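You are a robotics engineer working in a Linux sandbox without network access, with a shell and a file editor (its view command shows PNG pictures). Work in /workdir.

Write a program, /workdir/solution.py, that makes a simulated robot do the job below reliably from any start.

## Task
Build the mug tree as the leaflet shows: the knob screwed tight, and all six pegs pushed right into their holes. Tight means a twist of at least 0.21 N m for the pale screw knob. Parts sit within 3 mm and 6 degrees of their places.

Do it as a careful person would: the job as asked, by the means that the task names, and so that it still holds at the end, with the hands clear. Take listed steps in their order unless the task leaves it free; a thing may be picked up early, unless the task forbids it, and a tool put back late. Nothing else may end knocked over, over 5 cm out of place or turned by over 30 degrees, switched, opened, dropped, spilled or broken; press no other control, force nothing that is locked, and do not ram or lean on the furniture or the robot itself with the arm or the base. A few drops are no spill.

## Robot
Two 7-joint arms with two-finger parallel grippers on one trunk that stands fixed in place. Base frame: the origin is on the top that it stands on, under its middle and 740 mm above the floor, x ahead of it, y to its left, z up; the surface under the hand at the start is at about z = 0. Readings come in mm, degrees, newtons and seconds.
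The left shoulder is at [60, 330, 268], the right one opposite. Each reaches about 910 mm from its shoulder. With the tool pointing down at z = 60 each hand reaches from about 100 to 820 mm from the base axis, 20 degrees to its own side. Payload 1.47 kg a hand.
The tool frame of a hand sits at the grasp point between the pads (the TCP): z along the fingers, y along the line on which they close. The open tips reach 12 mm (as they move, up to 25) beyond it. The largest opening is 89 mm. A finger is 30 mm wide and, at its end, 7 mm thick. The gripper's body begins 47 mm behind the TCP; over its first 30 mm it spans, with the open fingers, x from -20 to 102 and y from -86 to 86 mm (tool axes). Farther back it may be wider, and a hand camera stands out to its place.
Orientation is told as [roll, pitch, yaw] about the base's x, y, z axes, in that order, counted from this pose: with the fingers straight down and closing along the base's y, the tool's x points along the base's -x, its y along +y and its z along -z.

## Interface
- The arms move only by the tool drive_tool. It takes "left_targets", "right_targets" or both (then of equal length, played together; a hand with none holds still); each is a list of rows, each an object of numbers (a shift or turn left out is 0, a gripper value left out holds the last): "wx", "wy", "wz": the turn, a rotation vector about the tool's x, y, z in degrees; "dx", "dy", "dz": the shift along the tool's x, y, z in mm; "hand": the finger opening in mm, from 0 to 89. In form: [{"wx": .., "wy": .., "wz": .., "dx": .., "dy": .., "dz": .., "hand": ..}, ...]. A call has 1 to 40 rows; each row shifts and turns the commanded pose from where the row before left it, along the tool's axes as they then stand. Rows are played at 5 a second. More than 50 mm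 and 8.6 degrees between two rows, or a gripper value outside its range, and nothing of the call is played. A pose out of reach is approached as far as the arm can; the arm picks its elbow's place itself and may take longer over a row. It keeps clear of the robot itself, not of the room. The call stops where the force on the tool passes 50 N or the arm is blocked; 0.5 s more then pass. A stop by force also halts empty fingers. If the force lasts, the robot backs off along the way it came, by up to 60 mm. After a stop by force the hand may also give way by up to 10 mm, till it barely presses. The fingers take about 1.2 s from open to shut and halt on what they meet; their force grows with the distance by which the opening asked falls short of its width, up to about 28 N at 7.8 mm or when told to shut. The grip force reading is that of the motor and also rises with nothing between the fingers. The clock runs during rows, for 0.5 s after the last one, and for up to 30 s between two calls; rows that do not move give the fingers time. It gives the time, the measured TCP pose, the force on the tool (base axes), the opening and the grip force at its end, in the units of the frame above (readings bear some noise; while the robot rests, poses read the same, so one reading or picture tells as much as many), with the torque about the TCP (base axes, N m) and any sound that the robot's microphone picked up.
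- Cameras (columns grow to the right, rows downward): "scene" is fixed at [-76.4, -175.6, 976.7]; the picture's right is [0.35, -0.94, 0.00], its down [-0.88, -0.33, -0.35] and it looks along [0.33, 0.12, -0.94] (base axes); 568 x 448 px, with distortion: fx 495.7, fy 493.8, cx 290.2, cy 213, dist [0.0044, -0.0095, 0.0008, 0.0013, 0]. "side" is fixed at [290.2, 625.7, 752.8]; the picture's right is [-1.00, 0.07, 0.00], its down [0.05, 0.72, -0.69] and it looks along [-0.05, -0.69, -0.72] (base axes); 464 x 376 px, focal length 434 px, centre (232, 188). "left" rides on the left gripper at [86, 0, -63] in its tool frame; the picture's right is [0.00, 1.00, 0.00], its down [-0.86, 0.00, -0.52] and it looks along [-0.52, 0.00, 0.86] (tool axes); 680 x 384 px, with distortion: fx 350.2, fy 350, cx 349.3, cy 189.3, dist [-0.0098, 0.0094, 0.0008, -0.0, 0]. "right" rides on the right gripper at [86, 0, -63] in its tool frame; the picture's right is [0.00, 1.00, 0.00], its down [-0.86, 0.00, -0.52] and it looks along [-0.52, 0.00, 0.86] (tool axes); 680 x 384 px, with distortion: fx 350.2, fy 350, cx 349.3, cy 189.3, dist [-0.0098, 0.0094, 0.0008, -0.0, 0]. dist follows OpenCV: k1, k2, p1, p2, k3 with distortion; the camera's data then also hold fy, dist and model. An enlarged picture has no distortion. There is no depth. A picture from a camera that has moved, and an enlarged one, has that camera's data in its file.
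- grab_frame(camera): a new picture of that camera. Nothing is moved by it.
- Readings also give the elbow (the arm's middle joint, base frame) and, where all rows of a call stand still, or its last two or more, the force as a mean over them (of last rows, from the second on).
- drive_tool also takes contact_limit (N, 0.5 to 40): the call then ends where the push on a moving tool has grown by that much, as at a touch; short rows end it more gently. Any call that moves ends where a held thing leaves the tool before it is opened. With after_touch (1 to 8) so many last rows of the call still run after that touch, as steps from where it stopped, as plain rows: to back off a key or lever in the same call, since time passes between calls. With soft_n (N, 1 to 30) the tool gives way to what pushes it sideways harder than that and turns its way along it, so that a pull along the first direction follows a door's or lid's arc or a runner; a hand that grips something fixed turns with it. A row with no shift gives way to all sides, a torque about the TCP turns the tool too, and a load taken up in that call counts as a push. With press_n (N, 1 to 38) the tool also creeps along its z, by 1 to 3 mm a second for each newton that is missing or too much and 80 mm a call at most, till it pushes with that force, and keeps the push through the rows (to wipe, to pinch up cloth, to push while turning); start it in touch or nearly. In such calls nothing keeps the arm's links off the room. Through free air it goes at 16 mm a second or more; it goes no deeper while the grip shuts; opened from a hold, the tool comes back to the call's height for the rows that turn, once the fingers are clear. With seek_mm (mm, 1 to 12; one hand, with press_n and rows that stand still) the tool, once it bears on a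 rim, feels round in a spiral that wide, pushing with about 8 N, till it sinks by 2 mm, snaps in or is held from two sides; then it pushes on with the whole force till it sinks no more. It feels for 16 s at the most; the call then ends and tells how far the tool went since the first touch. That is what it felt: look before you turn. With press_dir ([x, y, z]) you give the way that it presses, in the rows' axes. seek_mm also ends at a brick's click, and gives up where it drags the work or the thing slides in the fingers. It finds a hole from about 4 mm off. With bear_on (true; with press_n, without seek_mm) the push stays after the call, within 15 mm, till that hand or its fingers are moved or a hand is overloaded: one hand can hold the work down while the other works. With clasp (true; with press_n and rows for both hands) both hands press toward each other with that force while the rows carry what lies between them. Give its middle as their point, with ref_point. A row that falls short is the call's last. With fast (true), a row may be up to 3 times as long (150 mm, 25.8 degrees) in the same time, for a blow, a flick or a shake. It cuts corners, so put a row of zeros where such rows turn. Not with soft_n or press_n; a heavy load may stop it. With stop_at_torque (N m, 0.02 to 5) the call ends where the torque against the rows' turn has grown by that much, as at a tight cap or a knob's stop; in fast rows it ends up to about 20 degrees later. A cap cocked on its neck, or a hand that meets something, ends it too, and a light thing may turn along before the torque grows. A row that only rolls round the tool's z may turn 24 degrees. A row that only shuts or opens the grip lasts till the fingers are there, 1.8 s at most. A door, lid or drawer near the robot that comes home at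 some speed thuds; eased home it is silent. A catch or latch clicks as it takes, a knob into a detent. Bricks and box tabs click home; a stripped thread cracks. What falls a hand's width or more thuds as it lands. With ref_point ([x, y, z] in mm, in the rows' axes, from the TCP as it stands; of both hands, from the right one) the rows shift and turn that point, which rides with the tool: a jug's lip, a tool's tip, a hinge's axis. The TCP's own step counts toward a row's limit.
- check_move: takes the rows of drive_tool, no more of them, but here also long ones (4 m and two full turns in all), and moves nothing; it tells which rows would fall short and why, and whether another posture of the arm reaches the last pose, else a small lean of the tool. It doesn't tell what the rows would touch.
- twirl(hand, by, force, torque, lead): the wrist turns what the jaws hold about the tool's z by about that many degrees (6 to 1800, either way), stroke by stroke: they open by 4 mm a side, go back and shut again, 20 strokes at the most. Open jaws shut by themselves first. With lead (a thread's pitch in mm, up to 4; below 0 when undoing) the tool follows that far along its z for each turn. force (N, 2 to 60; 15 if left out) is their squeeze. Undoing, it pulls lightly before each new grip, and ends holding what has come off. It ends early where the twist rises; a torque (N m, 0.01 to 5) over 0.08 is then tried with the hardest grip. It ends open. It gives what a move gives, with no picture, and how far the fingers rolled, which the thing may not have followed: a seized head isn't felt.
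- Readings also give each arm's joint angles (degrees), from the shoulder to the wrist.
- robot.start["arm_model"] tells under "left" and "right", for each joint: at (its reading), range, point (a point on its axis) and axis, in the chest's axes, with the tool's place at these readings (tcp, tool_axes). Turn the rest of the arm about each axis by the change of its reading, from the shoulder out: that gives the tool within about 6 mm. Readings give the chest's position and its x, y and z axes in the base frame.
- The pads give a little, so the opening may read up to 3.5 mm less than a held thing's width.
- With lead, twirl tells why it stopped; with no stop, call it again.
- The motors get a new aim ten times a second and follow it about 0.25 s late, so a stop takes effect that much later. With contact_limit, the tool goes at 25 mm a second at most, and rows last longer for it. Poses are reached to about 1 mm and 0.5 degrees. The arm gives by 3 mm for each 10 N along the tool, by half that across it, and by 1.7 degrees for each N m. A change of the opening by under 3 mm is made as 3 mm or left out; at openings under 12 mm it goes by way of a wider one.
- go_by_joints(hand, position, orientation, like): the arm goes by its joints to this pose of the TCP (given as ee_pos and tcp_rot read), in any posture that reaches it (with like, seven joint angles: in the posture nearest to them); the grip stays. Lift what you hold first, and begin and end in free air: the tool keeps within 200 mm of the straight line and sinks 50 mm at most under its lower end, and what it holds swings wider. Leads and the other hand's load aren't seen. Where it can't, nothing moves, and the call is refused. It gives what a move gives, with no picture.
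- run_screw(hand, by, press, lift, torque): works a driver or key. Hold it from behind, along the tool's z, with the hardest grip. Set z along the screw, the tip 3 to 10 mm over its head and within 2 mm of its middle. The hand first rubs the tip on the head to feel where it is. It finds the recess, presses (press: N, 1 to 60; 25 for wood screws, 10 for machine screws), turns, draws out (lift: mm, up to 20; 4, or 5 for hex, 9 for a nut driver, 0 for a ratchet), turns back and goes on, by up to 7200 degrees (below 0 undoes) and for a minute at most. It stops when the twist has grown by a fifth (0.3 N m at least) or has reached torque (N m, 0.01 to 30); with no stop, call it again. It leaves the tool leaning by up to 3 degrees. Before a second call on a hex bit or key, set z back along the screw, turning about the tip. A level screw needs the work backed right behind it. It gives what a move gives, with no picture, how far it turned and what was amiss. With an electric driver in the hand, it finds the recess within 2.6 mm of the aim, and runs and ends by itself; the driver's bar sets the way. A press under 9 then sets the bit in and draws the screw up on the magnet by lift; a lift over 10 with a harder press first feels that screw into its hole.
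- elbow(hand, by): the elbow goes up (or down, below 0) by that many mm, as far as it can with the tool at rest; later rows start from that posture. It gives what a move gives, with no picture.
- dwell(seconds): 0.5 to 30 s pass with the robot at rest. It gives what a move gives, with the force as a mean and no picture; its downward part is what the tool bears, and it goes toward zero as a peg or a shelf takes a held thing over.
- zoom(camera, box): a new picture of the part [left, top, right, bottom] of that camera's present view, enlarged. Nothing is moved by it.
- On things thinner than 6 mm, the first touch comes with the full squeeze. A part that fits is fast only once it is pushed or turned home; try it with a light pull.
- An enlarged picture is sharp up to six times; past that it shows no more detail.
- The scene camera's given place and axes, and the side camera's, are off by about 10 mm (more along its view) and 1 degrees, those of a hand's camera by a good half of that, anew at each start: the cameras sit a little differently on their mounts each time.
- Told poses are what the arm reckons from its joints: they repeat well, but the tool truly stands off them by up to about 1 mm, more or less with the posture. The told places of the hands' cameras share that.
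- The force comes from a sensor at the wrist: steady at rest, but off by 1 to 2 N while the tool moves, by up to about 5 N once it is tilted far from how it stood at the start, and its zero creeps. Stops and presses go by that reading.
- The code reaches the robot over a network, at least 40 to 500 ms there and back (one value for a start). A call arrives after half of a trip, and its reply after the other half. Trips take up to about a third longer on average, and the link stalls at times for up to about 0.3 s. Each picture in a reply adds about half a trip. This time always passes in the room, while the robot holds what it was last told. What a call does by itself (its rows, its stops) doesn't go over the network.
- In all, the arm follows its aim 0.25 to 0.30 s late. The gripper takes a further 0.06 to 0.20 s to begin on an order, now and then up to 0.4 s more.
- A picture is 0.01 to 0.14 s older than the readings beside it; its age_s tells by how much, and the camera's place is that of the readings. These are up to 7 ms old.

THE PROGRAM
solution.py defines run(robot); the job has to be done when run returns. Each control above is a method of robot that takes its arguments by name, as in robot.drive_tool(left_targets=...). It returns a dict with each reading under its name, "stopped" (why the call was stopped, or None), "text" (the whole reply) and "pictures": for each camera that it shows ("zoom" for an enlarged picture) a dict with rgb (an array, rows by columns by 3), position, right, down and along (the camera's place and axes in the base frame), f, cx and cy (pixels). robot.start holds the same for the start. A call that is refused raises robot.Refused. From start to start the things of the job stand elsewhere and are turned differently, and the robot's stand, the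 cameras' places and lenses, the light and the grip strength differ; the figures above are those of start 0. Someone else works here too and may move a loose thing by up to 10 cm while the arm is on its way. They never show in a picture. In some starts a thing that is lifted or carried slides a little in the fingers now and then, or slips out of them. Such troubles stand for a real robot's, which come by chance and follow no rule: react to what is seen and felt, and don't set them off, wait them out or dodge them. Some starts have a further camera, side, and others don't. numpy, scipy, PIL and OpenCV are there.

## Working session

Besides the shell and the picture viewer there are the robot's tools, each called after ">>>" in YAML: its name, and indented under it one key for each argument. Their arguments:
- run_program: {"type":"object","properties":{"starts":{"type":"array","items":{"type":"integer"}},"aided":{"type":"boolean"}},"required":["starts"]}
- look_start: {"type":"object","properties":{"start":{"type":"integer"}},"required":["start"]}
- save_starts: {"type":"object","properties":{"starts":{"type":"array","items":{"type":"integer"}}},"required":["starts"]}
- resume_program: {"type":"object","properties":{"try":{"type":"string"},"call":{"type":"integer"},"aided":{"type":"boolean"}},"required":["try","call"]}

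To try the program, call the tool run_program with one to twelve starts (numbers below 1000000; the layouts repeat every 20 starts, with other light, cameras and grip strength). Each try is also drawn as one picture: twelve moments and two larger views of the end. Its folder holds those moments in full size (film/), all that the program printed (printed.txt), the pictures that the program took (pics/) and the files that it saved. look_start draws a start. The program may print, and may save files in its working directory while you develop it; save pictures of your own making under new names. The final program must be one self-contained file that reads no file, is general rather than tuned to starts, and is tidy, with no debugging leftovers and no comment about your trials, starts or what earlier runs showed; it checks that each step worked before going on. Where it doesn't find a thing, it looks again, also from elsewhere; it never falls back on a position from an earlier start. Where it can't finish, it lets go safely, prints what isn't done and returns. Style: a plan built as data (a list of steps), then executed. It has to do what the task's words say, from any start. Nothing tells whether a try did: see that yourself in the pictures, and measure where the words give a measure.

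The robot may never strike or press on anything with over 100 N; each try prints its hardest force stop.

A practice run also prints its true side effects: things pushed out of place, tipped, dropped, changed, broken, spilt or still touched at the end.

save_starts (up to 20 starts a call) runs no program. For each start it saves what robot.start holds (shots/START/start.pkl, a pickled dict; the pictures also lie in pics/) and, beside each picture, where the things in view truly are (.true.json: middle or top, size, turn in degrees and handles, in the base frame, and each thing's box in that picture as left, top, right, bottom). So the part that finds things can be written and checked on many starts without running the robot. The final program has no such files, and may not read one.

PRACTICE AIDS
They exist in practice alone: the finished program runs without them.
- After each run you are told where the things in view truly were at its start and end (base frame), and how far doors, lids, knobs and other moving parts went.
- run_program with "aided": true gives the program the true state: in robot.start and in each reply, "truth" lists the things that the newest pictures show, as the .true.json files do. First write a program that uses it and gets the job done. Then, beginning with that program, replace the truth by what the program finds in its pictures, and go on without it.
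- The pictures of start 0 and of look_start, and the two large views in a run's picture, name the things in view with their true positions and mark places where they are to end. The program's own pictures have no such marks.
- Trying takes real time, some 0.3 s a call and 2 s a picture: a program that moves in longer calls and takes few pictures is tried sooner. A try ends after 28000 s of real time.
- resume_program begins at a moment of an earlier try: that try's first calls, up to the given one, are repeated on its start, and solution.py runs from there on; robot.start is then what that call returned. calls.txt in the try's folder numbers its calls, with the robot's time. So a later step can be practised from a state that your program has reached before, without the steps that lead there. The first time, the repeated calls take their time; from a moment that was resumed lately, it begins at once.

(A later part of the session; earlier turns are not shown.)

```bash
cd /workdir && cat src/20_vision.py
```

```text
# ---------------------------------------------------------------- shapes

def perpendicular(points, tangents, outward, eye):
    """Normals of the planes through the eye and these pieces of edge, pointing outward."""
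    normals = unit(np.cross(tangents, points - eye))
    return normals * np.where(np.sum(normals * outward, -1) < 0, -1, 1)[:, None]


@dataclass
class Edges:
    """Points on edges, with the normals of the planes in which the eye sees them."""
    points: np.ndarray
    normals: np.ndarray

    def __add__(self, other):
        return Edges(np.r_[self.points, other.points], np.r_[self.normals, other.normals])

    def __getitem__(self, which):
        return Edges(self.points[which], self.normals[which])

    def moved(self, T):
        return Edges(apply(T, self.points), self.normals @ T[:3, :3].T)


class Turned:
    """A part turned on a lathe. Its frame is at the middle of its underside, z along its axis."""

    def __init__(self, name, colour, profile, bore=0.0, holes=False):
        self.name, self.colour, self.bore, self.holes = name, colour, bore, holes
        self.profile = np.array(profile, float)
        self.radius, self.height = self.profile.max(0)
        self.middle = UP * self.height / 2

    def rings(self, count=24):
        around = heading(np.linspace(0, 360, count, endpoint=False))
        return self.profile[:, None, :1] * around + self.profile[:, None, 1:] * UP

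    def outline(self, eye):
        """Where the line of sight grazes the part, seen from a point in its frame."""
        closed = np.r_[[[0, self.profile[0, 1]]], self.profile, [[0, self.profile[-1, 1]]]]
        steps = np.diff(closed, axis=0)
        faces = unit(steps[:, ::-1] * [1, -1])
        distance, towards = max(norm(eye[:2]), 1e-6), bearing(eye)
        level = np.sum(faces * (closed[:-1] - [0, eye[2]]), 1)
        spacing = max(1.5, self.radius / 14)
        points, tangents, outward = [], [], []
        for start, step, (out, up), offset in zip(closed, steps, faces, level):
            if abs(offset) < abs(out) * distance:
                count = int(norm(step) / spacing + 0.7)
                r, z = (start + (np.arange(count)[:, None] + 0.5) / max(count, 1) * step).T
                for side in (-1, 1):
                    way = heading(towards + side * np.degrees(np.arccos(offset / (out * distance))))
                    points.append(r[:, None] * way + z[:, None] * UP)
                    tangents.append(np.tile(step[0] * way + step[1] * UP, (count, 1)))
                    outward.append(np.tile(out * way + up * UP, (count, 1)))
        for k, (r, z) in enumerate(self.profile):
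            if steps[k, 0] * steps[k + 1, 1] > steps[k, 1] * steps[k + 1, 0]:
                angles = np.linspace(0, 360, int(2 * np.pi * r / spacing) + 1, endpoint=False)
                facing = faces[k:k + 2, :1] * distance * np.cos(np.radians(angles - towards)) - level[k:k + 2, None]
                ways = heading(angles[facing[0] * facing[1] < 0])
                out, up = faces[k] + faces[k + 1]
                points.append(r * ways + z * UP)
                tangents.append(np.cross(UP, ways))
                outward.append(out * ways + up * UP)
        points, tangents, outward = map(np.concatenate, (points, tangents, outward))
        return Edges(points, perpendicular(points, tangents, outward, eye))

    def marks(self, eye, bore=True, holes=True):
        """The rims of the bore and of the peg holes that face the eye."""
        around = heading(np.arange(0, 360, 15.0))
        rims = []
        if bore and self.bore and abs(unit(eye - self.middle)[2]) > 0.5:
            rims.append(self.bore * around + UP * self.height * (eye[2] > 0))
        for angle in HOLE_BEARINGS if holes and self.holes else ():
            mouth, axis = hole(angle)
            if unit(eye - mouth) @ heading(angle) > 0.25:
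                rims.append(hole_rim(angle, around))
        edges = Edges(np.empty((0, 3)), np.empty((0, 3)))
        for rim in rims:
            edges += Edges(rim, perpendicular(rim, np.roll(rim, 1, 0) - np.roll(rim, -1, 0), rim - rim.mean(0), eye))
        return edges

    def balls(self):
        """Balls that cover the part."""
        radius = min(self.radius, self.height / 2)
        heights = np.linspace(0.8 * radius, self.height - 0.8 * radius, int(self.height / radius / 1.5) + 1)
        return np.array([(0, 0, z, self.radius + 1) for z in heights])

    def tiers(self):
        """Cylinders (radius, bottom, top) that cover the part: one for its wide end, one for what is slender."""
        r, z = self.profile.T
        last = min(np.flatnonzero(r > self.radius / 2)[-1] + 1, len(r) - 1)
        return [(self.radius, z[0], z[last])] + [(r[last:].max(), z[last], self.height)] * int(z[last] < self.height - 5)


def hole(angle):
    """The mouth of a hub's peg hole and its axis, pointing out."""
    return heading(angle) * HUB.radius + UP * HOLE_HEIGHT, heading(angle, HOLE_RISE)


def hole_rim(angle, around):
    """Points where the hole meets the hub's wall, or nearer to or farther from its axis as `around` is scaled."""
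    side, up = around[:, :1] * HOLE_RADIUS, around[:, 1:2] * HOLE_RADIUS
    out = np.sqrt(HUB.radius ** 2 - side ** 2)
    rise = np.radians(HOLE_RISE)
    z = HOLE_HEIGHT + up / np.cos(rise) + (out - HUB.radius) * np.tan(rise)
    return out * heading(angle) + side * heading(angle + 90) + z * UP


HOLE_BEARINGS, HOLE_HEIGHT, HOLE_RISE, HOLE_RADIUS = (0.0, 120.0, 240.0), 30.5, 40.0, 5.1
HUB = Turned("hub", "pale", [(21.7, 0), (28.2, 2.8), (28.9, 4.9), (29, 40.7), (27.8, 44.4), (24.3, 49), (20.9, 50)],
             4.6, True)
SPACER = Turned("spacer", "red", [(17, 0), (18, 2), (18, 5), (14, 9), (17.5, 20), (17.5, 32), (14, 43), (18, 47),
                                  (18, 50), (17, 52)], 4.6)
COLLAR = Turned("collar", "red", [(13.5, 0), (18.3, 7), (18.3, 13), (13.5, 20)], 4.6)
KNOB = Turned("knob", "pale", [(11.7, 0), (13.1, 1.5), (13, 4.8), (8.5, 11), (12.1, 15), (15.7, 21), (15.7, 30),
                               (14.8, 33), (7.4, 42.4), (2.5, 47.2), (0.5, 48)])
PEG = Turned("peg", "dark", [(5, 0), (5, 27.7), (7.3, 29.7), (7.4, 32.7), (6, 35.6), (7.1, 49), (6.4, 63), (5.4, 79.5),
                             (8.6, 85), (8.5, 90.5), (0.4, 95)])
DISC = Turned("foot", "red", [(80, 0), (80, 11), (72, 18)])
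FOOT = Turned("foot", "red", [(80, 0), (80, 11), (72, 18), (58, 21), (32, 24), (22, 30), (14.5, 40), (23.5, 58),
                              (21.5, 73), (14, 85), (20.5, 94), (20, 98)])
ROD = Turned("rod", "steel", [(4, 98), (4, 279.8), (2.8, 281)])
MALLET_HEAD = Turned("mallet", "brown", [(33, 0), (37, 12), (35, 70), (28, 88)])
MALLET = Turned("mallet", "brown", [(45, 0), (45, 100), (22, 110), (22, 245)])


# ---------------------------------------------------------------- pictures

TONES = np.float32([[1, -1, 0], [0, 1, -1], [1 / 3, 1 / 3, 1 / 3]]).T
TONE_WEIGHTS = np.float32([3.0, 3.0, 1.0])


def soft_step(value, width):
    return 0.5 + 0.5 * np.tanh(value / width / 2)


def finger_blocks(opening):
    """The corners of boxes that cover the fingers and their links, in the tool frame."""
    half, tip = opening / 2, fingertip_reach(opening)
    boxes = [((-15, 15), (half, half + 7.3), (tip - 46, tip)), ((-8, 8), (half, half + 14.5), (tip - 60, tip - 17)),
             ((-20, 20), (half + 4, half + 40), (tip - 62, tip - 38))]
    return [np.array(list(itertools.product(*box))) * [1, side, 1] for box in boxes for side in (-1, 1)]


def told_frame(picture):
    u, _, v = np.linalg.svd(np.c_[picture["right"], picture["down"], picture["along"]])
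    return pose(picture["position"], u @ v)


class View:
    """A picture without its distortion, as tones: log red/green, log green/blue and log brightness."""

    def __init__(self, picture, frame, table=0.0, tool=None, opening=None, in_way=np.empty((0, 4))):
        self.frame, self.table, self.tool, self.opening, self.in_way = frame, table, tool, opening, in_way
        self.focal = np.array([picture["f"], picture.get("fy", picture["f"])])
        self.centre = np.array([picture["cx"], picture["cy"]])
        rgb = np.ascontiguousarray(picture["rgb"])
        if "dist" in picture:
            lens = np.r_[np.c_[np.diag(self.focal), self.centre], [[0, 0, 1]]]
            rgb = cv2.undistort(rgb, lens, np.array(picture["dist"]))
        self.light = cv2.GaussianBlur(rgb.astype(np.float32), (0, 0), 0.7) + 6
        self.tones = np.log(self.light) @ TONES
        self.size = np.array(rgb.shape[1::-1])

    @property
    def eye(self):
        return self.frame[:3, 3]

    def in_tool_frame(self):
        view = copy.copy(self)
        view.frame, view.tool = inverse(self.tool) @ self.frame, np.eye(4)
        view.in_way = np.c_[apply(inverse(self.tool), self.in_way[:, :3]), self.in_way[:, 3]]
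        return view

    def depth(self, points):
        return (points - self.eye) @ self.frame[:3, 2]

    def project(self, points):
        local = (np.asarray(points) - self.eye) @ self.frame[:3, :3]
        return local[..., :2] / np.maximum(local[..., 2:], 1.0) * self.focal + self.centre

    def on_plane(self, pixels, z=0.0):
        rays = np.concatenate([(pixels - self.centre) / self.focal, np.ones(pixels.shape[:-1] + (1,))], -1)
        rays = rays @ self.frame[:3, :3].T
        return self.eye + rays * (z - self.eye[2]) / np.minimum(rays[..., 2:], -1e-6)

    def sample(self, image, pixels):
        """An image's values at any array of pixels; zero outside it."""
        flat = np.clip(pixels.reshape(-1, 2), -9, 9000).astype(np.float32)
        grid = np.resize(flat, (len(flat) // 256 + 1, 256, 2))
        values = cv2.remap(image, grid, None, cv2.INTER_LINEAR)
        return values.reshape((-1,) + image.shape[2:])[:len(flat)].reshape(pixels.shape[:-1] + image.shape[2:])

    def shows(self, points):
        return (self.sample(self.clear, self.project(points)) > 0.9) & (self.depth(points) > 20)

    def paint(self, mask, points, value=1.0):
        """Marks what the convex hull of these points covers."""
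        if (self.depth(points) > 3).all():
            corners = cv2.convexHull(np.clip(self.project(points), -9000, 9000).astype(np.float32))
            cv2.fillConvexPoly(mask, np.round(corners * 8).astype(np.int32), value, shift=3)

    def silhouette(self, shape, frame):
        mask = np.zeros(self.size[::-1], np.float32)
        rings = apply(frame, shape.rings())
        for lower, upper in zip(rings, rings[1:]):
            self.paint(mask, np.r_[lower, upper])
        return mask

    @cached_property
    def clear(self):
        """Where the picture shows the room and not the hand's own fingers or the balls that are in its way."""
        hidden = np.ones(self.size[::-1], np.float32)
        hidden[3:-3, 3:-3] = 0
        for block in finger_blocks(self.opening) if self.tool is not None else ():
            self.paint(hidden, apply(self.tool, block))
        for ball in self.in_way[self.depth(self.in_way[:, :3]) > self.in_way[:, 3]]:
            centre, size = self.project(ball[:3]), 1.1 * ball[3] * self.focal[0] / self.depth(ball[:3])
            cv2.circle(hidden, np.clip(centre, -9000, 9000).astype(int).tolist(), int(size), 1.0, -1)
        return 1 - cv2.dilate(hidden, np.ones((int(self.focal[0] / 120) * 2 + 1,) * 2))

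    @cached_property
    def colours(self):
        """How much each pixel looks like each material."""
        red, yellow, bright = np.moveaxis(self.tones - np.float32(self.table), -1, 0)
        small = cv2.resize(np.clip(bright * 60 + 128, 0, 255).astype(np.uint8), None, fx=0.25, fy=0.25)
        around = (cv2.resize(cv2.medianBlur(small, 31), self.size).astype(np.float32) - 128) / 60
        reddish = soft_step(red - 0.07 - 0.35 * np.maximum(yellow, 0.1), 0.02)
        return {"red": reddish,
                "pale": soft_step(yellow + 0.05 * np.clip(bright, -1, 1) - 0.115, 0.02) * (1 - reddish),
                "dark": soft_step(np.maximum(around, -0.4) - bright - 0.27, 0.05) * soft_step(red + 0.06, 0.02),
                "brown": soft_step(yellow - 0.11, 0.02) * soft_step(0.25 - red, 0.03) * soft_step(-bright, 0.08),
                "paper": soft_step(-red - yellow - 0.12, 0.025) * soft_step(bright, 0.08)}

    def normals(self, edges):
        return unit((edges.normals @ self.frame[:3, :3])[:, :2] / self.focal)

    def contrast(self, edges, offsets):
        """How sharply the tones change at these distances (mm) outward of each edge point."""
        scale = self.focal[0] / self.depth(edges.points)[:, None, None]
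        normals = self.normals(edges)[:, None]
        pixels = self.project(edges.points)[:, None] + normals * offsets[:, None] * scale
        step = np.maximum(1.0, 0.6 * (offsets[1] - offsets[0]) * scale) * normals
        along = np.clip(0.5 * scale, 0.7, 3.0) * normals[..., ::-1] * [1, -1]
        outer, inner = (sum(self.sample(self.light, pixels + k * along + side) for k in (-1, 0, 1)) for side in (step, -step))
        level = cv2.blur(outer + inner, (15, 1)) / 2 + 1e-3
        inside = ((pixels > 3) & (pixels < self.size - 4)).all(-1)
        return norm((outer - inner) / level @ TONES * TONE_WEIGHTS) * inside

    def find_edges(self, edges, reach):
        """The pixel of the sharpest edge within reach (mm) of each point, and how clear it is (0 to 1)."""
        scale = self.focal[0] / self.depth(edges.points)
        reach = max(reach, 2.0 / np.median(scale))
        offsets = np.linspace(-reach, reach, 25)
        contrast = self.contrast(edges, offsets)
        peaks = (contrast[:, 1:-1] >= contrast[:, :-2]) & (contrast[:, 1:-1] >= contrast[:, 2:])
        best = 1 + np.argmax(contrast[:, 1:-1] * peaks * (1 - 0.6 * (offsets[1:-1] / reach) ** 2), 1)
        rows = np.arange(len(best))
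        before, peak, after = (contrast[rows, best + k] for k in (-1, 0, 1))
        fraction = np.clip((after - before) / (2 * (2 * peak - before - after) + 1e-6), -0.5, 0.5)
        distance = (offsets[best] + fraction * (offsets[1] - offsets[0])) * scale
        pixels = self.project(edges.points) + self.normals(edges) * distance[:, None]
        return pixels, np.clip((peak - 0.04) / 0.14, 0, 1) * peaks[rows, best - 1]


# ---------------------------------------------------------------- measuring things

@dataclass(eq=False)
class Thing:
    """A part and its frame."""
    shape: Turned
    frame: np.ndarray

    @property
    def place(self):
        return self.frame[:3, 3]

    @property
    def axis(self):
        return self.frame[:3, 2]

    @property
    def upright(self):
        return abs(self.axis[2]) > 0.9

    @property
    def middle(self):
        return apply(self.frame, self.shape.middle)

    @property
    def yaw(self):
        return bearing(self.frame[:3, 0])

    def moved(self, T):
        return Thing(self.shape, T @ self.frame)

    def balls(self):
        balls = self.shape.balls()
        return np.c_[apply(self.frame, balls[:, :3]), balls[:, 3]]

    def cylinders(self):
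        return [(*self.place[:2], radius, *sorted(self.place[2] + self.axis[2] * np.array(ends)))
                for radius, *ends in self.shape.tiers()]


def visible_edges(view, things, hiding=(), bore=True, holes=True):
    """The edges of these things that no finger and no other thing hides."""
    everything = [*things, *hiding]
    masks = [view.silhouette(thing.shape, thing.frame) for thing in everything]
    found = Edges(np.empty((0, 3)), np.empty((0, 3)))
    for thing, own in zip(things, masks):
        eye = apply(inverse(thing.frame), view.eye)
        outline = thing.shape.outline(eye).moved(thing.frame)
        margin = np.maximum(1.5, 0.4 * view.focal[0] / np.maximum(view.depth(outline.points), 10))[:, None]
        edges = outline[view.sample(own, view.project(outline.points) + margin * view.normals(outline)) < 0.5]
        edges += thing.shape.marks(eye, bore, holes).moved(thing.frame)
        pixels = view.project(edges.points)
        shown = (view.sample(view.clear, pixels) > 0.9) & (view.depth(edges.points) > 20)
        for other, mask in zip(everything, masks):
            if other is not thing:
                covered = view.sample(cv2.dilate(mask, np.ones((5, 5))), pixels) > 0.1
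                shown &= ~(covered & in_front(other, edges.points, view.eye))
        found += edges[shown]
    return found


def in_front(thing, points, eye):
    """Whether the thing, where it covers these points in a picture, is the nearer."""
    start, ends = apply(inverse(thing.frame), eye), apply(inverse(thing.frame), points)
    samples = ends[:, None] + unit(start - ends)[:, None] * np.arange(0.0, 320.0, 3.0)[:, None]
    r, z = thing.shape.profile.T
    inside = norm(samples[..., :2]) < np.interp(samples[..., 2], z, r, left=-9, right=-9) + 1.5
    return inside.any(1)


@dataclass
class Fit:
    """A motion that brings things to where pictures show them, and the share of their edges that then agree."""
    motion: np.ndarray
    agreement: float
    count: int


def fit(views, things, spread, about=None, hiding=(), reach=4.0, **marks):
    """Moves things as one body till their edges meet those in the pictures.

    `spread` tells how far they may be off: shifts along and turns round the axes of the frame `about`.
    """
    def edges_after(motion):
        moved = [thing.moved(motion) for thing in things]
        pairs = [(view, visible_edges(view, moved, hiding, **marks)) for view in views]
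        return [(view, edges) for view, edges in pairs if len(edges.points)]

    about = pose(things[0].middle) if about is None else about
    shift = best_shift(edges_after(np.eye(4)), about[:3, :3], np.array(spread[:3], float), reach)
    return align(edges_after, about, np.array(spread, float), shift, (min(reach, 3.0), 2.0, 1.2, 0.8))


def align(edges_after, about, spread, shift, windows):
    """Seeks each edge within a narrowing window, and each time solves for the motion that meets them best."""
    state, free = np.r_[shift, 0, 0, 0], np.flatnonzero(spread)

    def motion(values):
        return about @ pose(values[:3], rotation(values[3:])) @ inverse(about)

    agreement, count = 0.0, 0
    for window in windows:
        seen = [(view, apply(inverse(motion(state)), edges.points), view.normals(edges), *view.find_edges(edges, window))
                for view, edges in edges_after(motion(state))]
        if not seen:
            break
        clearness = np.concatenate([item[4] for item in seen])
        pixel = np.concatenate([view.depth(apply(motion(state), points)) / view.focal[0] for view, points, *_ in seen])

        def misses(values):
            return pixel * np.concatenate([np.sum((view.project(apply(motion(values), points)) - pixels) * normals, 1)
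                                           for view, points, normals, pixels, _ in seen])

        noise = 0.08 + 0.35 * pixel
        J = np.array([misses(state + 0.01 * np.eye(6)[k]) - misses(state) for k in free]).T / 0.01
        for _ in range(6):
            miss = misses(state)
            weight = 0.25 * clearness / (1 + (miss / (noise + window / 8)) ** 2) ** 2 / noise ** 2
            state[free] -= np.linalg.solve(J.T @ (weight[:, None] * J) + np.diag(spread[free] ** -2.0),
                                           J.T @ (weight * miss) + state[free] / spread[free] ** 2)
        agreement = float(np.mean((np.abs(misses(state)) < 0.3 + pixel) * np.minimum(2 * clearness, 1)))
        count = len(pixel)
    return Fit(motion(state), agreement, count)


def best_shift(seen, axes, spread, reach):
    """The shift, up to reach, that lays the most edge points on edges."""
    steps = np.linspace(-reach, reach, 2 * int(min(reach / 0.7, 12)) + 1)
    grid = np.array(list(itertools.product(*[steps[np.abs(steps) <= 3 * s + 1e-6] for s in spread])))
    votes = -0.5 * np.sum((grid / np.maximum(spread, 1e-6)) ** 2, 1)
    offsets = np.linspace(-1.8 * reach, 1.8 * reach, 2 * len(steps) + 9)
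    for view, edges in seen:
        edges = edges[::len(edges.points) // 120 + 1]
        strength = np.minimum(view.contrast(edges, offsets) / 0.3, 1)
        index = np.round((grid @ axes.T @ edges.normals.T - offsets[0]) / (offsets[1] - offsets[0])).astype(int)
        votes += strength[np.arange(len(strength)), np.clip(index, 0, len(offsets) - 1)].sum(1)
    return grid[np.argmax(votes)]


def finger_edges(opening, eye):
    """The outline of the fingers in the tool frame."""
    pieces = [((15.3, 6.9, -4), (15.3, 6.9, -14), (0, 1, 0), 8), ((15.3, 3.3, -0.8), (15.3, 5.5, -0.8), (0, 0, 1), 4),
              ((7.4, 13.8, -23), (7.4, 13.8, -33), (0, 1, 0), 8)]
    if opening > 45:
        pieces += [((9, 0, 0.2), (-9, 0, 0.2), (0, -1, 1), 10), ((-14.8, 0, -7), (-14.8, 0, -34), (-1, -1, 0), 16)]
    corner = np.array([0, opening / 2, fingertip_reach(opening)])
    rows = np.array([(point + corner, np.subtract(end, start), outward) for start, end, outward, count in pieces
                     for point in np.linspace(start, end, count)])
    points, tangents, outward = np.concatenate([rows, rows * [1, -1, 1]]).transpose(1, 0, 2)
    return Edges(points, perpendicular(points, tangents, outward, eye))


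def camera_mount(views):
    """A hand camera's true frame in the tool frame, from where it sees the fingers at several openings."""
    views = [view.in_tool_frame() for view in views]
    told = views[0].frame
    sideways = np.arange(-21, 21.1, 1.2)
    shifts = np.array(list(itertools.product(sideways, sideways, np.arange(-35, 35.1, 2.5))))
    votes = 0
    for view in views:
        edges = finger_edges(view.opening, view.eye)[::2]
        pixels, step = view.project(edges.points + (shifts @ CAMERA_AXES.T)[:, None]), 3 * view.normals(edges)
        bright = np.ascontiguousarray(view.tones[..., 2])
        votes += np.clip(view.sample(bright, pixels + step) - view.sample(bright, pixels - step), -0.5, 0.5).sum(1)

    def edges_after(motion):
        return [(view, finger_edges(view.opening, apply(inverse(motion), view.eye)).moved(motion)) for view in views]

    found = align(edges_after, told, np.array([6, 6, 12, 0.5, 0.5, 0.5]), shifts[np.argmax(votes)], (2, 1.2, 0.8, 0.6))
    return inverse(found.motion) @ told, found.agreement
```

```bash
cd /workdir && cat src/25_find.py; cat dev/spy.py dev/spy2.py dev/fall.sh dev/lg.sh dev/build.sh
```

```text
# ---------------------------------------------------------------- finding things

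WORK_AREA = ((-90.0, -620.0), (720.0, 600.0))
BLOCK_TOP, SOCKET_FLOOR, SOCKET_PITCH = 28.0, 8.0, 48.0
LEAFLET_WIDTH, LEAFLET_HEIGHT, LEAFLET_RUN, LEAFLET_DEPTH = 420.0, 265.0, 134.0, 193.0
LEAFLET_FACE = np.array([(run, side * LEAFLET_WIDTH / 2, z) for side in (-1, 1)
                         for run, z in ((0, 0), (LEAFLET_RUN, LEAFLET_HEIGHT))])


def grid(low, high, step):
    return np.array(list(itertools.product(*[np.arange(a, b + 1e-6, step) for a, b in zip(low, high)], [0.0])))


def table_tones(views):
    """The usual tones of the table in front of the robot, if these views of one camera show enough of it."""
    places = grid((120, -340), (460, 400), 10)
    tones = np.concatenate([view.sample(view.tones, view.project(places))[view.shows(places)] for view in views])
    return np.median(tones, 0) if len(tones) > 100 else None


def likeness(view, shape, R, places, floor=0.0):
    """How well a picture shows the shape, turned by R, at each place (0 to 1), and how much of it is in sight.

    What is less than `floor` up the shape's axis is taken as hidden.
    """
    profile = shape.profile[shape.profile[:, 1] >= floor]
    middle = places + R @ shape.middle
    sight = unit(middle - view.eye)
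    side = unit(np.cross(sight, R[:, 2]))
    ways = heading(np.arange(0, 360, 22.5))
    ways = ways[:, :1] * side[:, None] + ways[:, 1:2] * np.cross(sight, side)[:, None]
    local = ways @ R
    r, z = np.moveaxis(profile[np.argmax(np.stack([norm(local[..., :2]), local[..., 2]], -1) @ profile.T, -1)], -1, 0)
    rim = (r[..., None] * unit(local * [1, 1, 0]) + z[..., None] * UP) @ R.T + places[:, None]
    heights = np.tile(np.linspace(profile[0, 1], shape.height, 6)[1:-1], 2)
    flanks = side[:, None] * np.repeat([1, -1], 4)[:, None]
    spine = places[:, None] + heights[:, None] * R[:, 2]
    rim = np.concatenate([rim, spine + flanks * np.interp(heights, *profile.T[::-1])[:, None]], 1)
    core = np.concatenate([0.5 * (rim[:, :16] + middle[:, None]), spine], 1)
    step = np.concatenate([ways, flanks], 1) * max(3.0, shape.radius / 14)
    inner, outer, core = view.project(rim - step), view.project(rim + step), view.project(core)
    weight = np.ones(rim.shape[:2])
    weight[:, 16:] = np.clip(shape.height * norm(np.cross(sight, R[:, 2])) / shape.radius / 2 - 0.7, 0, 2)[:, None]
    shown = view.sample(view.clear, inner) * view.sample(view.clear, outer) * weight
    own = view.colours[shape.colour]
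    score = view.sample(own, inner) * (0.4 + 0.6 * view.sample(own, core)) * (1 - view.sample(own, outer))
    return (score * shown).sum(1) / (shown.sum(1) + 1e-6), shown.sum(1) / weight.sum(1)


def standing(shape):
    """The frame of the shape as it stands over the origin; pegs stand in the sockets of their block."""
    return pose(UP * SOCKET_FLOOR * (shape is PEG))


def lying(shape, yaw):
    """The frame of the shape as it lies with its middle over the origin."""
    return pose_with(shape.middle, UP * min(shape.radius, 7.8 if shape is PEG else 99), swing(UP, heading(yaw)))


def evidence(views, shape, frame, places):
    """How well all the pictures agree that the shape rests like this at each place."""
    floor = BLOCK_TOP - SOCKET_FLOOR if shape is PEG and frame[2, 2] > 0.9 else 0.0
    scores, shown = np.array([likeness(view, shape, frame[:3, :3], places + frame[:3, 3], floor)
                              for view in views]).transpose(1, 0, 2)
    weights = np.clip(2 * shown - 0.6, 0, 1)
    return (scores * weights).sum(0) / (weights.sum(0) + 0.12), weights.sum(0)


def presence(view, thing):
    """How much of the thing's own colour a view shows on its axis."""
    spine = apply(thing.frame, UP * np.linspace(0.3, 0.9, 7)[:, None] * thing.shape.height)
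    spine = spine[view.shows(spine)]
    return view.sample(view.colours[thing.shape.colour], view.project(spine)).mean() if len(spine) else 0.0


def candidates(views, shape, frames, places, most):
    """The places and ways of resting at which the shape shows best, as pairs of score and thing."""
    middles = places + apply(frames[0], shape.middle)
    hits = sum(view.sample(view.colours[shape.colour] * view.clear, view.project(middles)) for view in views)
    places = places[hits > 0.4 * np.maximum(sum(view.shows(middles) for view in views), 1)]
    if not len(places):
        return []
    scores = np.array([evidence(views, shape, frame, places)[0] for frame in frames])
    best, found = scores.max(0), []
    while len(found) < most and best.max() > 0.2:
        k = np.argmax(best)
        found.append((best[k], Thing(shape, shifted(frames[np.argmax(scores[:, k])], places[k]))))
        best[norm(places - places[k]) < max(1.5 * shape.radius, 22)] = 0
    return found


def settle(views, thing, reach=4.0, hiding=()):
    """The thing where its edges show it to rest, and how well they agree."""
    spread = (reach, reach, 0, 0, 0, 0) if thing.upright else (reach, reach, 0, 0, 0, 8)
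    found = fit(views, [thing], spread, hiding=[*hiding, *socket(thing)], reach=reach, holes=False)
    return thing.moved(found.motion), found.agreement


def socket(thing):
    """The wood that hides the lower end of a peg that stands in its block."""
    stands = thing.shape is PEG and thing.upright
    return [Thing(Turned("block", "pale", [(12, 0), (12, BLOCK_TOP - SOCKET_FLOOR)]), thing.frame)] if stands else []


def find_parts(views, wanted, places, may_lie):
    """As many of each shape as are wanted and can be seen, each blot of colour taken for one thing only."""
    rated = []
    for shape, count in wanted.items():
        ways = [[standing(shape)]]
        if shape in may_lie:
            ways.append([lying(shape, yaw) for yaw in range(0, 360, 10 if shape is PEG else 20)])
        for frames in ways:
            for score, thing in candidates(views, shape, frames, places, count + 2):
                thing, agreement = settle(views, thing)
                rated.append((0.6 * score + 0.4 * agreement, thing))
    in_block = [thing for _, thing in rated if socket(thing)]
    for k, (score, thing) in enumerate(rated):
        if thing in in_block:
            neighbours = sum(abs(norm(thing.place - other.place) - SOCKET_PITCH) < 4 for other in in_block)
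            rated[k] = score + 0.1 * min(neighbours, 2), thing
    found = []
    for score, thing in sorted(rated, key=lambda pair: -pair[0]):
        alone = all(norm((thing.middle - other.middle)[:2]) > thing.shape.radius + other.shape.radius for other in found)
        if score > 0.42 and alone and sum(other.shape is thing.shape for other in found) < wanted[thing.shape]:
            found.append(thing)
    return found


def find_foot(views):
    rated = []
    for score, disc in candidates(views, DISC, [np.eye(4)], grid(*WORK_AREA, 7), 3):
        foot, agreement = settle(views, Thing(FOOT, disc.frame), 7.0)
        rated.append((score + agreement, foot))
    score, foot = max(rated, key=lambda pair: pair[0], default=(0, None))
    return foot if score > 0.7 else None


def find_mallet(views, places):
    rated = candidates(views, MALLET_HEAD, [np.eye(4)], places, 1)
    return [Thing(MALLET, head.frame) for score, head in rated if score > 0.35]


def find_leaflet(views):
    """The frame of the leaflet's stand: at the middle of its front edge, x pointing away from the reader."""
    slope = unit([LEAFLET_RUN, 0, LEAFLET_HEIGHT])
    half = np.array([LEAFLET_WIDTH, np.hypot(LEAFLET_RUN, LEAFLET_HEIGHT)]) / 2
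    border = np.array([point for s in np.linspace(-0.85, 0.85, 5) for end in (-1, 1) for point in ((s, end), (end, s))])
    papers = [cv2.morphologyEx(view.colours["paper"], cv2.MORPH_CLOSE, np.ones((9, 9))) for view in views]
    trials = [(yaw, grid((300, -200), (850, 750), 25)) for yaw in range(-75, 76, 7)]
    for margin in (25.0, 9.0):
        rated = []
        for yaw, places in trials:
            flat = [border * half + np.where(np.abs(border) == 1, border, 0) * way * margin for way in (-1, 1)]
            inner, outer = ((points[:, :1] * [0, 1, 0] + (points[:, 1:] + half[1]) * slope) @ rotation(UP * yaw).T
                            + places[:, None] for points in flat)
            votes = 0
            for view, paper in zip(views, papers):
                a, b = view.project(inner), view.project(outer)
                votes += (view.sample(view.clear, a) * view.sample(view.clear, b)
                          * (view.sample(paper, a) * (1 - view.sample(paper, b)) - 0.3)).sum(1)
            rated.append((votes.max(), yaw, places[np.argmax(votes)]))
        votes, yaw, place = max(rated, key=lambda item: item[0])
        trials = [(yaw + turn, grid(place[:2] - 35, place[:2] + 35, 5)) for turn in range(-10, 11, 2)]
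    return pose(place, rotation(UP * yaw)) if votes > 4 else None


def find_wall(views):
    """The brick wall behind the table, as the level unit vector toward it and its distance; or None."""
    points, votes = [], []
    for view in views:
        pixels = grid((4, 4), view.size - 5, 5)[:, :2]
        floor = view.on_plane(pixels)
        vote = np.minimum(view.sample(cv2.blur(view.colours["red"], (17, 17)), pixels), 0.7) - 0.35
        points.append(floor)
        votes.append(vote * view.sample(view.clear, pixels) * (norm(floor - view.eye) < 3000))
    points, votes = np.concatenate(points), np.concatenate(votes)
    rated = []
    for way in heading(np.arange(-90, 91, 2.0)):
        beyond = np.cumsum(np.histogram(np.minimum(points @ way, 1499), 240, (300, 1500), weights=votes)[0][::-1])[::-1]
        rated.append((beyond.max(), way, 300 + 5.0 * np.argmax(beyond)))
    votes, way, distance = max(rated, key=lambda item: item[0])
    return (way, distance) if votes > 12 else None


def hole_yaw(views, hub, guess=None):
    """The hub turned so that its holes lie on the dark spots that the pictures show, and how dark those are."""
    turns = np.arange(-60, 60, 2.0) if guess is None else np.arange(-guess, guess + 1, 1.0)
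    angles = (turns[:, None] + HOLE_BEARINGS).ravel()
    around = heading(np.arange(0, 360, 45.0))
    inner, outer = (apply(hub.frame, [hole_rim(angle, around * scale) for angle in angles]) for scale in (0.5, 1.6))
    votes = 0
    for view in views:
        bright = np.ascontiguousarray(view.tones[..., 2])
        a, b = view.project(inner), view.project(outer)
        facing = np.sum(unit(view.eye - inner.mean(1)) * (heading(angles) @ hub.frame[:3, :3].T), 1)
        darker = np.clip(view.sample(bright, b) - view.sample(bright, a), -0.5, 0.7) * view.sample(view.clear, b)
        votes += ((np.median(darker, 1) + darker.mean(1)) / 2 * np.clip(5 * facing - 0.5, 0, 1)).reshape(-1, 3).sum(1)
    return Thing(HUB, hub.frame @ pose(np.zeros(3), rotation(UP * turns[np.argmax(votes)]))), votes.max()


def measure_holes(view, hub, guess, hiding=()):
    """The hub, whose place is known, turned exactly as the rims of its holes show."""
    hub, _ = hole_yaw([view], hub, guess)
    trials = [Thing(HUB, hub.frame @ upright(0, turn)) for turn in (-4, 0, 4)]
    fits = [(fit([view], [trial], (0.5, 0.5, 0.5, 0, 0, 2), trial.frame, hiding, 1.5), trial) for trial in trials]
    found, trial = max(fits, key=lambda pair: pair[0].agreement)
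    return trial.moved(found.motion)


# ======== dev spy
import sys as _sys, pickle as _pickle, time as _time, traceback as _tb
np.set_printoptions(suppress=True, linewidth=250, precision=1, sign=' ')
_log = open('log.txt', 'w'); _S = dict(pic=0, clock=0, rig=None, truth=[], meta={}, fits=[], t0=_time.time(), b=None)
def LOG(*a): print(f"{_S['clock']:6.1f}", *a, file=_log, flush=True)
def _who(n=3):
    skip = ('drive', 'follow', 'call', 'spy_call', 'carry_out', 'spy_carry', 'run', '_who', 'spy_fit', 'spy_look', '<lambda>', '<listcomp>', '<module>', 'spy_can', 'take_any')
    return '>'.join([f.name for f in _tb.extract_stack() if f.filename.endswith(('solution.py', 'lib_src.py')) and f.name not in skip][-n:])
def _true(T): return [(t['name'].split()[-1], *map(int, t['centre']), int(t['yaw']), t['tilt']) for t in T if 'leaf' not in t['name']]
_call = Rig.call
def spy_call(self, control, **k):
    r = _call(self, control, **k); _S['clock'] = r.get('clock', _S['clock']); _S['rig'] = self; _S['last'] = r
    if control in ('grab_frame', 'zoom'):
        _S['pic'] += 1; _S['truth'] = r.get('truth') or []
        tree = [t for t in _true(_S['truth']) if t[3] > 90 or t[0] == 'foot']
        LOG(f"PIC {_S['pic']} {k['camera']} {_who()}", str(tree).replace(' ', '') if tree else '')
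    else:
        for a in self.arms:
            if a.side + '_targets' in k or k.get('hand') == a.side or control == 'dwell':
                o = {x: (y if isinstance(y, (bool, str)) else np.round(y, 2).tolist()) for x, y in k.items() if 'targets' not in x and x != 'hand'}
                extra = [l[:150] for l in r['text'].split('\n') if l and not l.startswith(('left_', 'right_', 'chest', 'clock', 'left joints', 'right joints', 'stopped'))]
                LOG(f"{a.side[0]} {_who()} n{len(k.get(a.side + '_targets', []))} {o or ''} p{a.pose[:3, 3]} F{a.force} tw{a.twist:.2f} o{a.opening} J{a.joints.round().astype(int)}", 'STOP ' + r['stopped'][:90] if r['stopped'] else '', extra or '')
    return r
Rig.call = spy_call
_can = Arm.can_follow
def spy_can(self, path):
    ok = _can(self, path)
    if not ok:
        rows = rows_for(self.aim, resample(self.aim, path, 100, 20)[:ROWS_A_CALL])
        LOG('REFUSED', self.side, _who(), path[-1][:3, 3], path[-1][:3, 2], len(rows), self.rig.robot.check_move(**{f"{self.side}_targets": rows})["text"][:500].replace('\n', ' | '))
    return ok
Arm.can_follow = spy_can
_look = Camera.look
def spy_look(self, *a, **k):
    v = _look(self, *a, **k); v.n = _S['pic']; p = dict(list(_S['last']['pictures'].values())[0]); p['rgb'] = cv2.imencode('.png', p['rgb'])[1]
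    _pickle.dump(dict(pic=p, side=self.arm.side, frame=v.frame, table=v.table, tool=v.tool, opening=v.opening, in_way=v.in_way, truth=_S['truth']), open(f'v{v.n:03d}.pkl', 'wb'))
    return v
Camera.look = spy_look
_fit = fit
def _th(ts): return [(t.shape.name if t.shape is not DISC else 'disc', t.frame.copy()) for t in ts]
def spy_fit(views, things, spread, about=None, hiding=(), reach=4.0, **marks):
    f = _fit(views, things, spread, about, hiding, reach, **marks); who = _who()
    if 'find_parts' not in who:
        c = things[0].middle
        LOG(f"   fit#{len(_S['fits'])} {who} v{[getattr(v, 'n', 0) for v in views]} {[t.shape.name for t in things]} d{apply(f.motion, c) - c} r{rotation_vector(f.motion[:3, :3])} -> {apply(f.motion, things[0].place)} yaw{things[0].moved(f.motion).yaw:.1f} ag{f.agreement:.2f} n{f.count}")
        _S['fits'].append(dict(views=[(getattr(v, 'n', 0), v.frame, v.tool, v.table, v.in_way) for v in views], things=_th(things), spread=spread, about=about, hiding=_th(hiding), reach=reach, marks=marks, motion=f.motion))
    return f
fit = spy_fit
_mount = camera_mount
def camera_mount(views):
    M, a = _mount(views); d = inverse(pose(CAMERA_PLACE, CAMERA_AXES)) @ M; LOG('MOUNT', d[:3, 3], rotation_vector(d[:3, :3]), round(a, 2)); return M, a
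_stock = Bench.take_stock
def spy_stock(self, *a):
    _stock(self, *a); LOG('STOCK foot', self.foot.place[:2], [(t.shape.name, *t.middle.round().astype(int).tolist(), round(t.yaw if t.upright else bearing(t.axis))) for t in self.loose + self.bystanders], 'leaflet', None if self.leaflet is None else (self.leaflet[:2, 3], bearing(self.leaflet[:3, 0])), 'wall', self.wall)
Bench.take_stock = spy_stock
_carry = carry_out; _marks = []
def spy_carry(b, name, *a):
    LOG('=====', name); _S['b'] = b
    try: return _carry(b, name, *a)
    finally:
        _marks.append(round(_S['clock'])); _pickle.dump(_S['fits'], open('fits.pkl', 'wb'))
carry_out = spy_carry
_init = Trouble.__init__
def _tinit(self, *a): LOG('!!!!!', type(self).__name__, *a); _init(self, *a)
Trouble.__init__ = _tinit
_run = run
def run(robot):
    _pickle.dump(dict(robot.start), open('start.pkl', 'wb'))
    try: _run(robot)
    finally: print(_marks, 'real %.0f cpu %.0f' % (_time.time() - _S['t0'], _time.process_time()))

# ======== extra peg pictures
def _after(name):
    f = getattr(Builder, name)
    def g(self, hub):
        f(self, hub); arm = self.free_arms[0]; self.cameras[arm].look(apply(self.half_in[0].frame, UP * 40), 110)
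        LOG('   PEG expected', self.half_in[0].middle, [(t['centre'], t['tilt'], t['yaw']) for t in _S['truth'] if 'mug peg' in t['name'] and t['centre'][2] > 70])
    setattr(Builder, name, g)
_after('set_peg'); _after('push_home')
#!/bin/bash
# run the fake on many layouts, 2 at a time
cd /workdir; rm -f /tmp/fa_*.txt; echo "$@" | tr ' ' '\n' | xargs -P2 -I{} sh -c 'python3 dev/fake.py {} > /tmp/fa_{}.txt 2>&1'; for n in "$@"; do uniq -c /tmp/fa_$n.txt | sed 's/^ *1 //; s/Not done: \([^;]*\);.*/NOT DONE from \1/' | grep -v "is built" | cut -c1-200; done
#!/bin/bash
# lg.sh RUN t0 t1 : compact log
awk -v a=$2 -v b=$3 '$1>=a && $1<=b' /workdir/runs/$1/log.txt | sed -E 's/STOP stopped in //; s/\((left|right) hand\): //; s/the force on the tool changed.*/TOUCH/; s/the torque grew.*/TORQUE/; s/; the commanded pose.*//; s/\{.contact_limit.: ([0-9.]+)\}/c\1/; s/\{.stop_at_torque.: ([0-9.]+)\}/t\1/; s/ \[.stops so far.*//; s/>move n/ n/; s/ +/ /g; s/\[ /[/g; s/ \]/]/g' | { if [ -z "$J" ]; then sed -E 's/ J\[[^]]*\]//'; else cat; fi; } | { if [ -z "$T" ]; then sed -E '/ PIC /s/ \[\(.*//'; else cat; fi; } | cut -c1-${W:-190}
#!/bin/bash
# build.sh [extra files]: concatenates src (+ extras) into solution.py
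cd /workdir; cat src/*.py "$@" > solution.py; python3 -m py_compile solution.py
```

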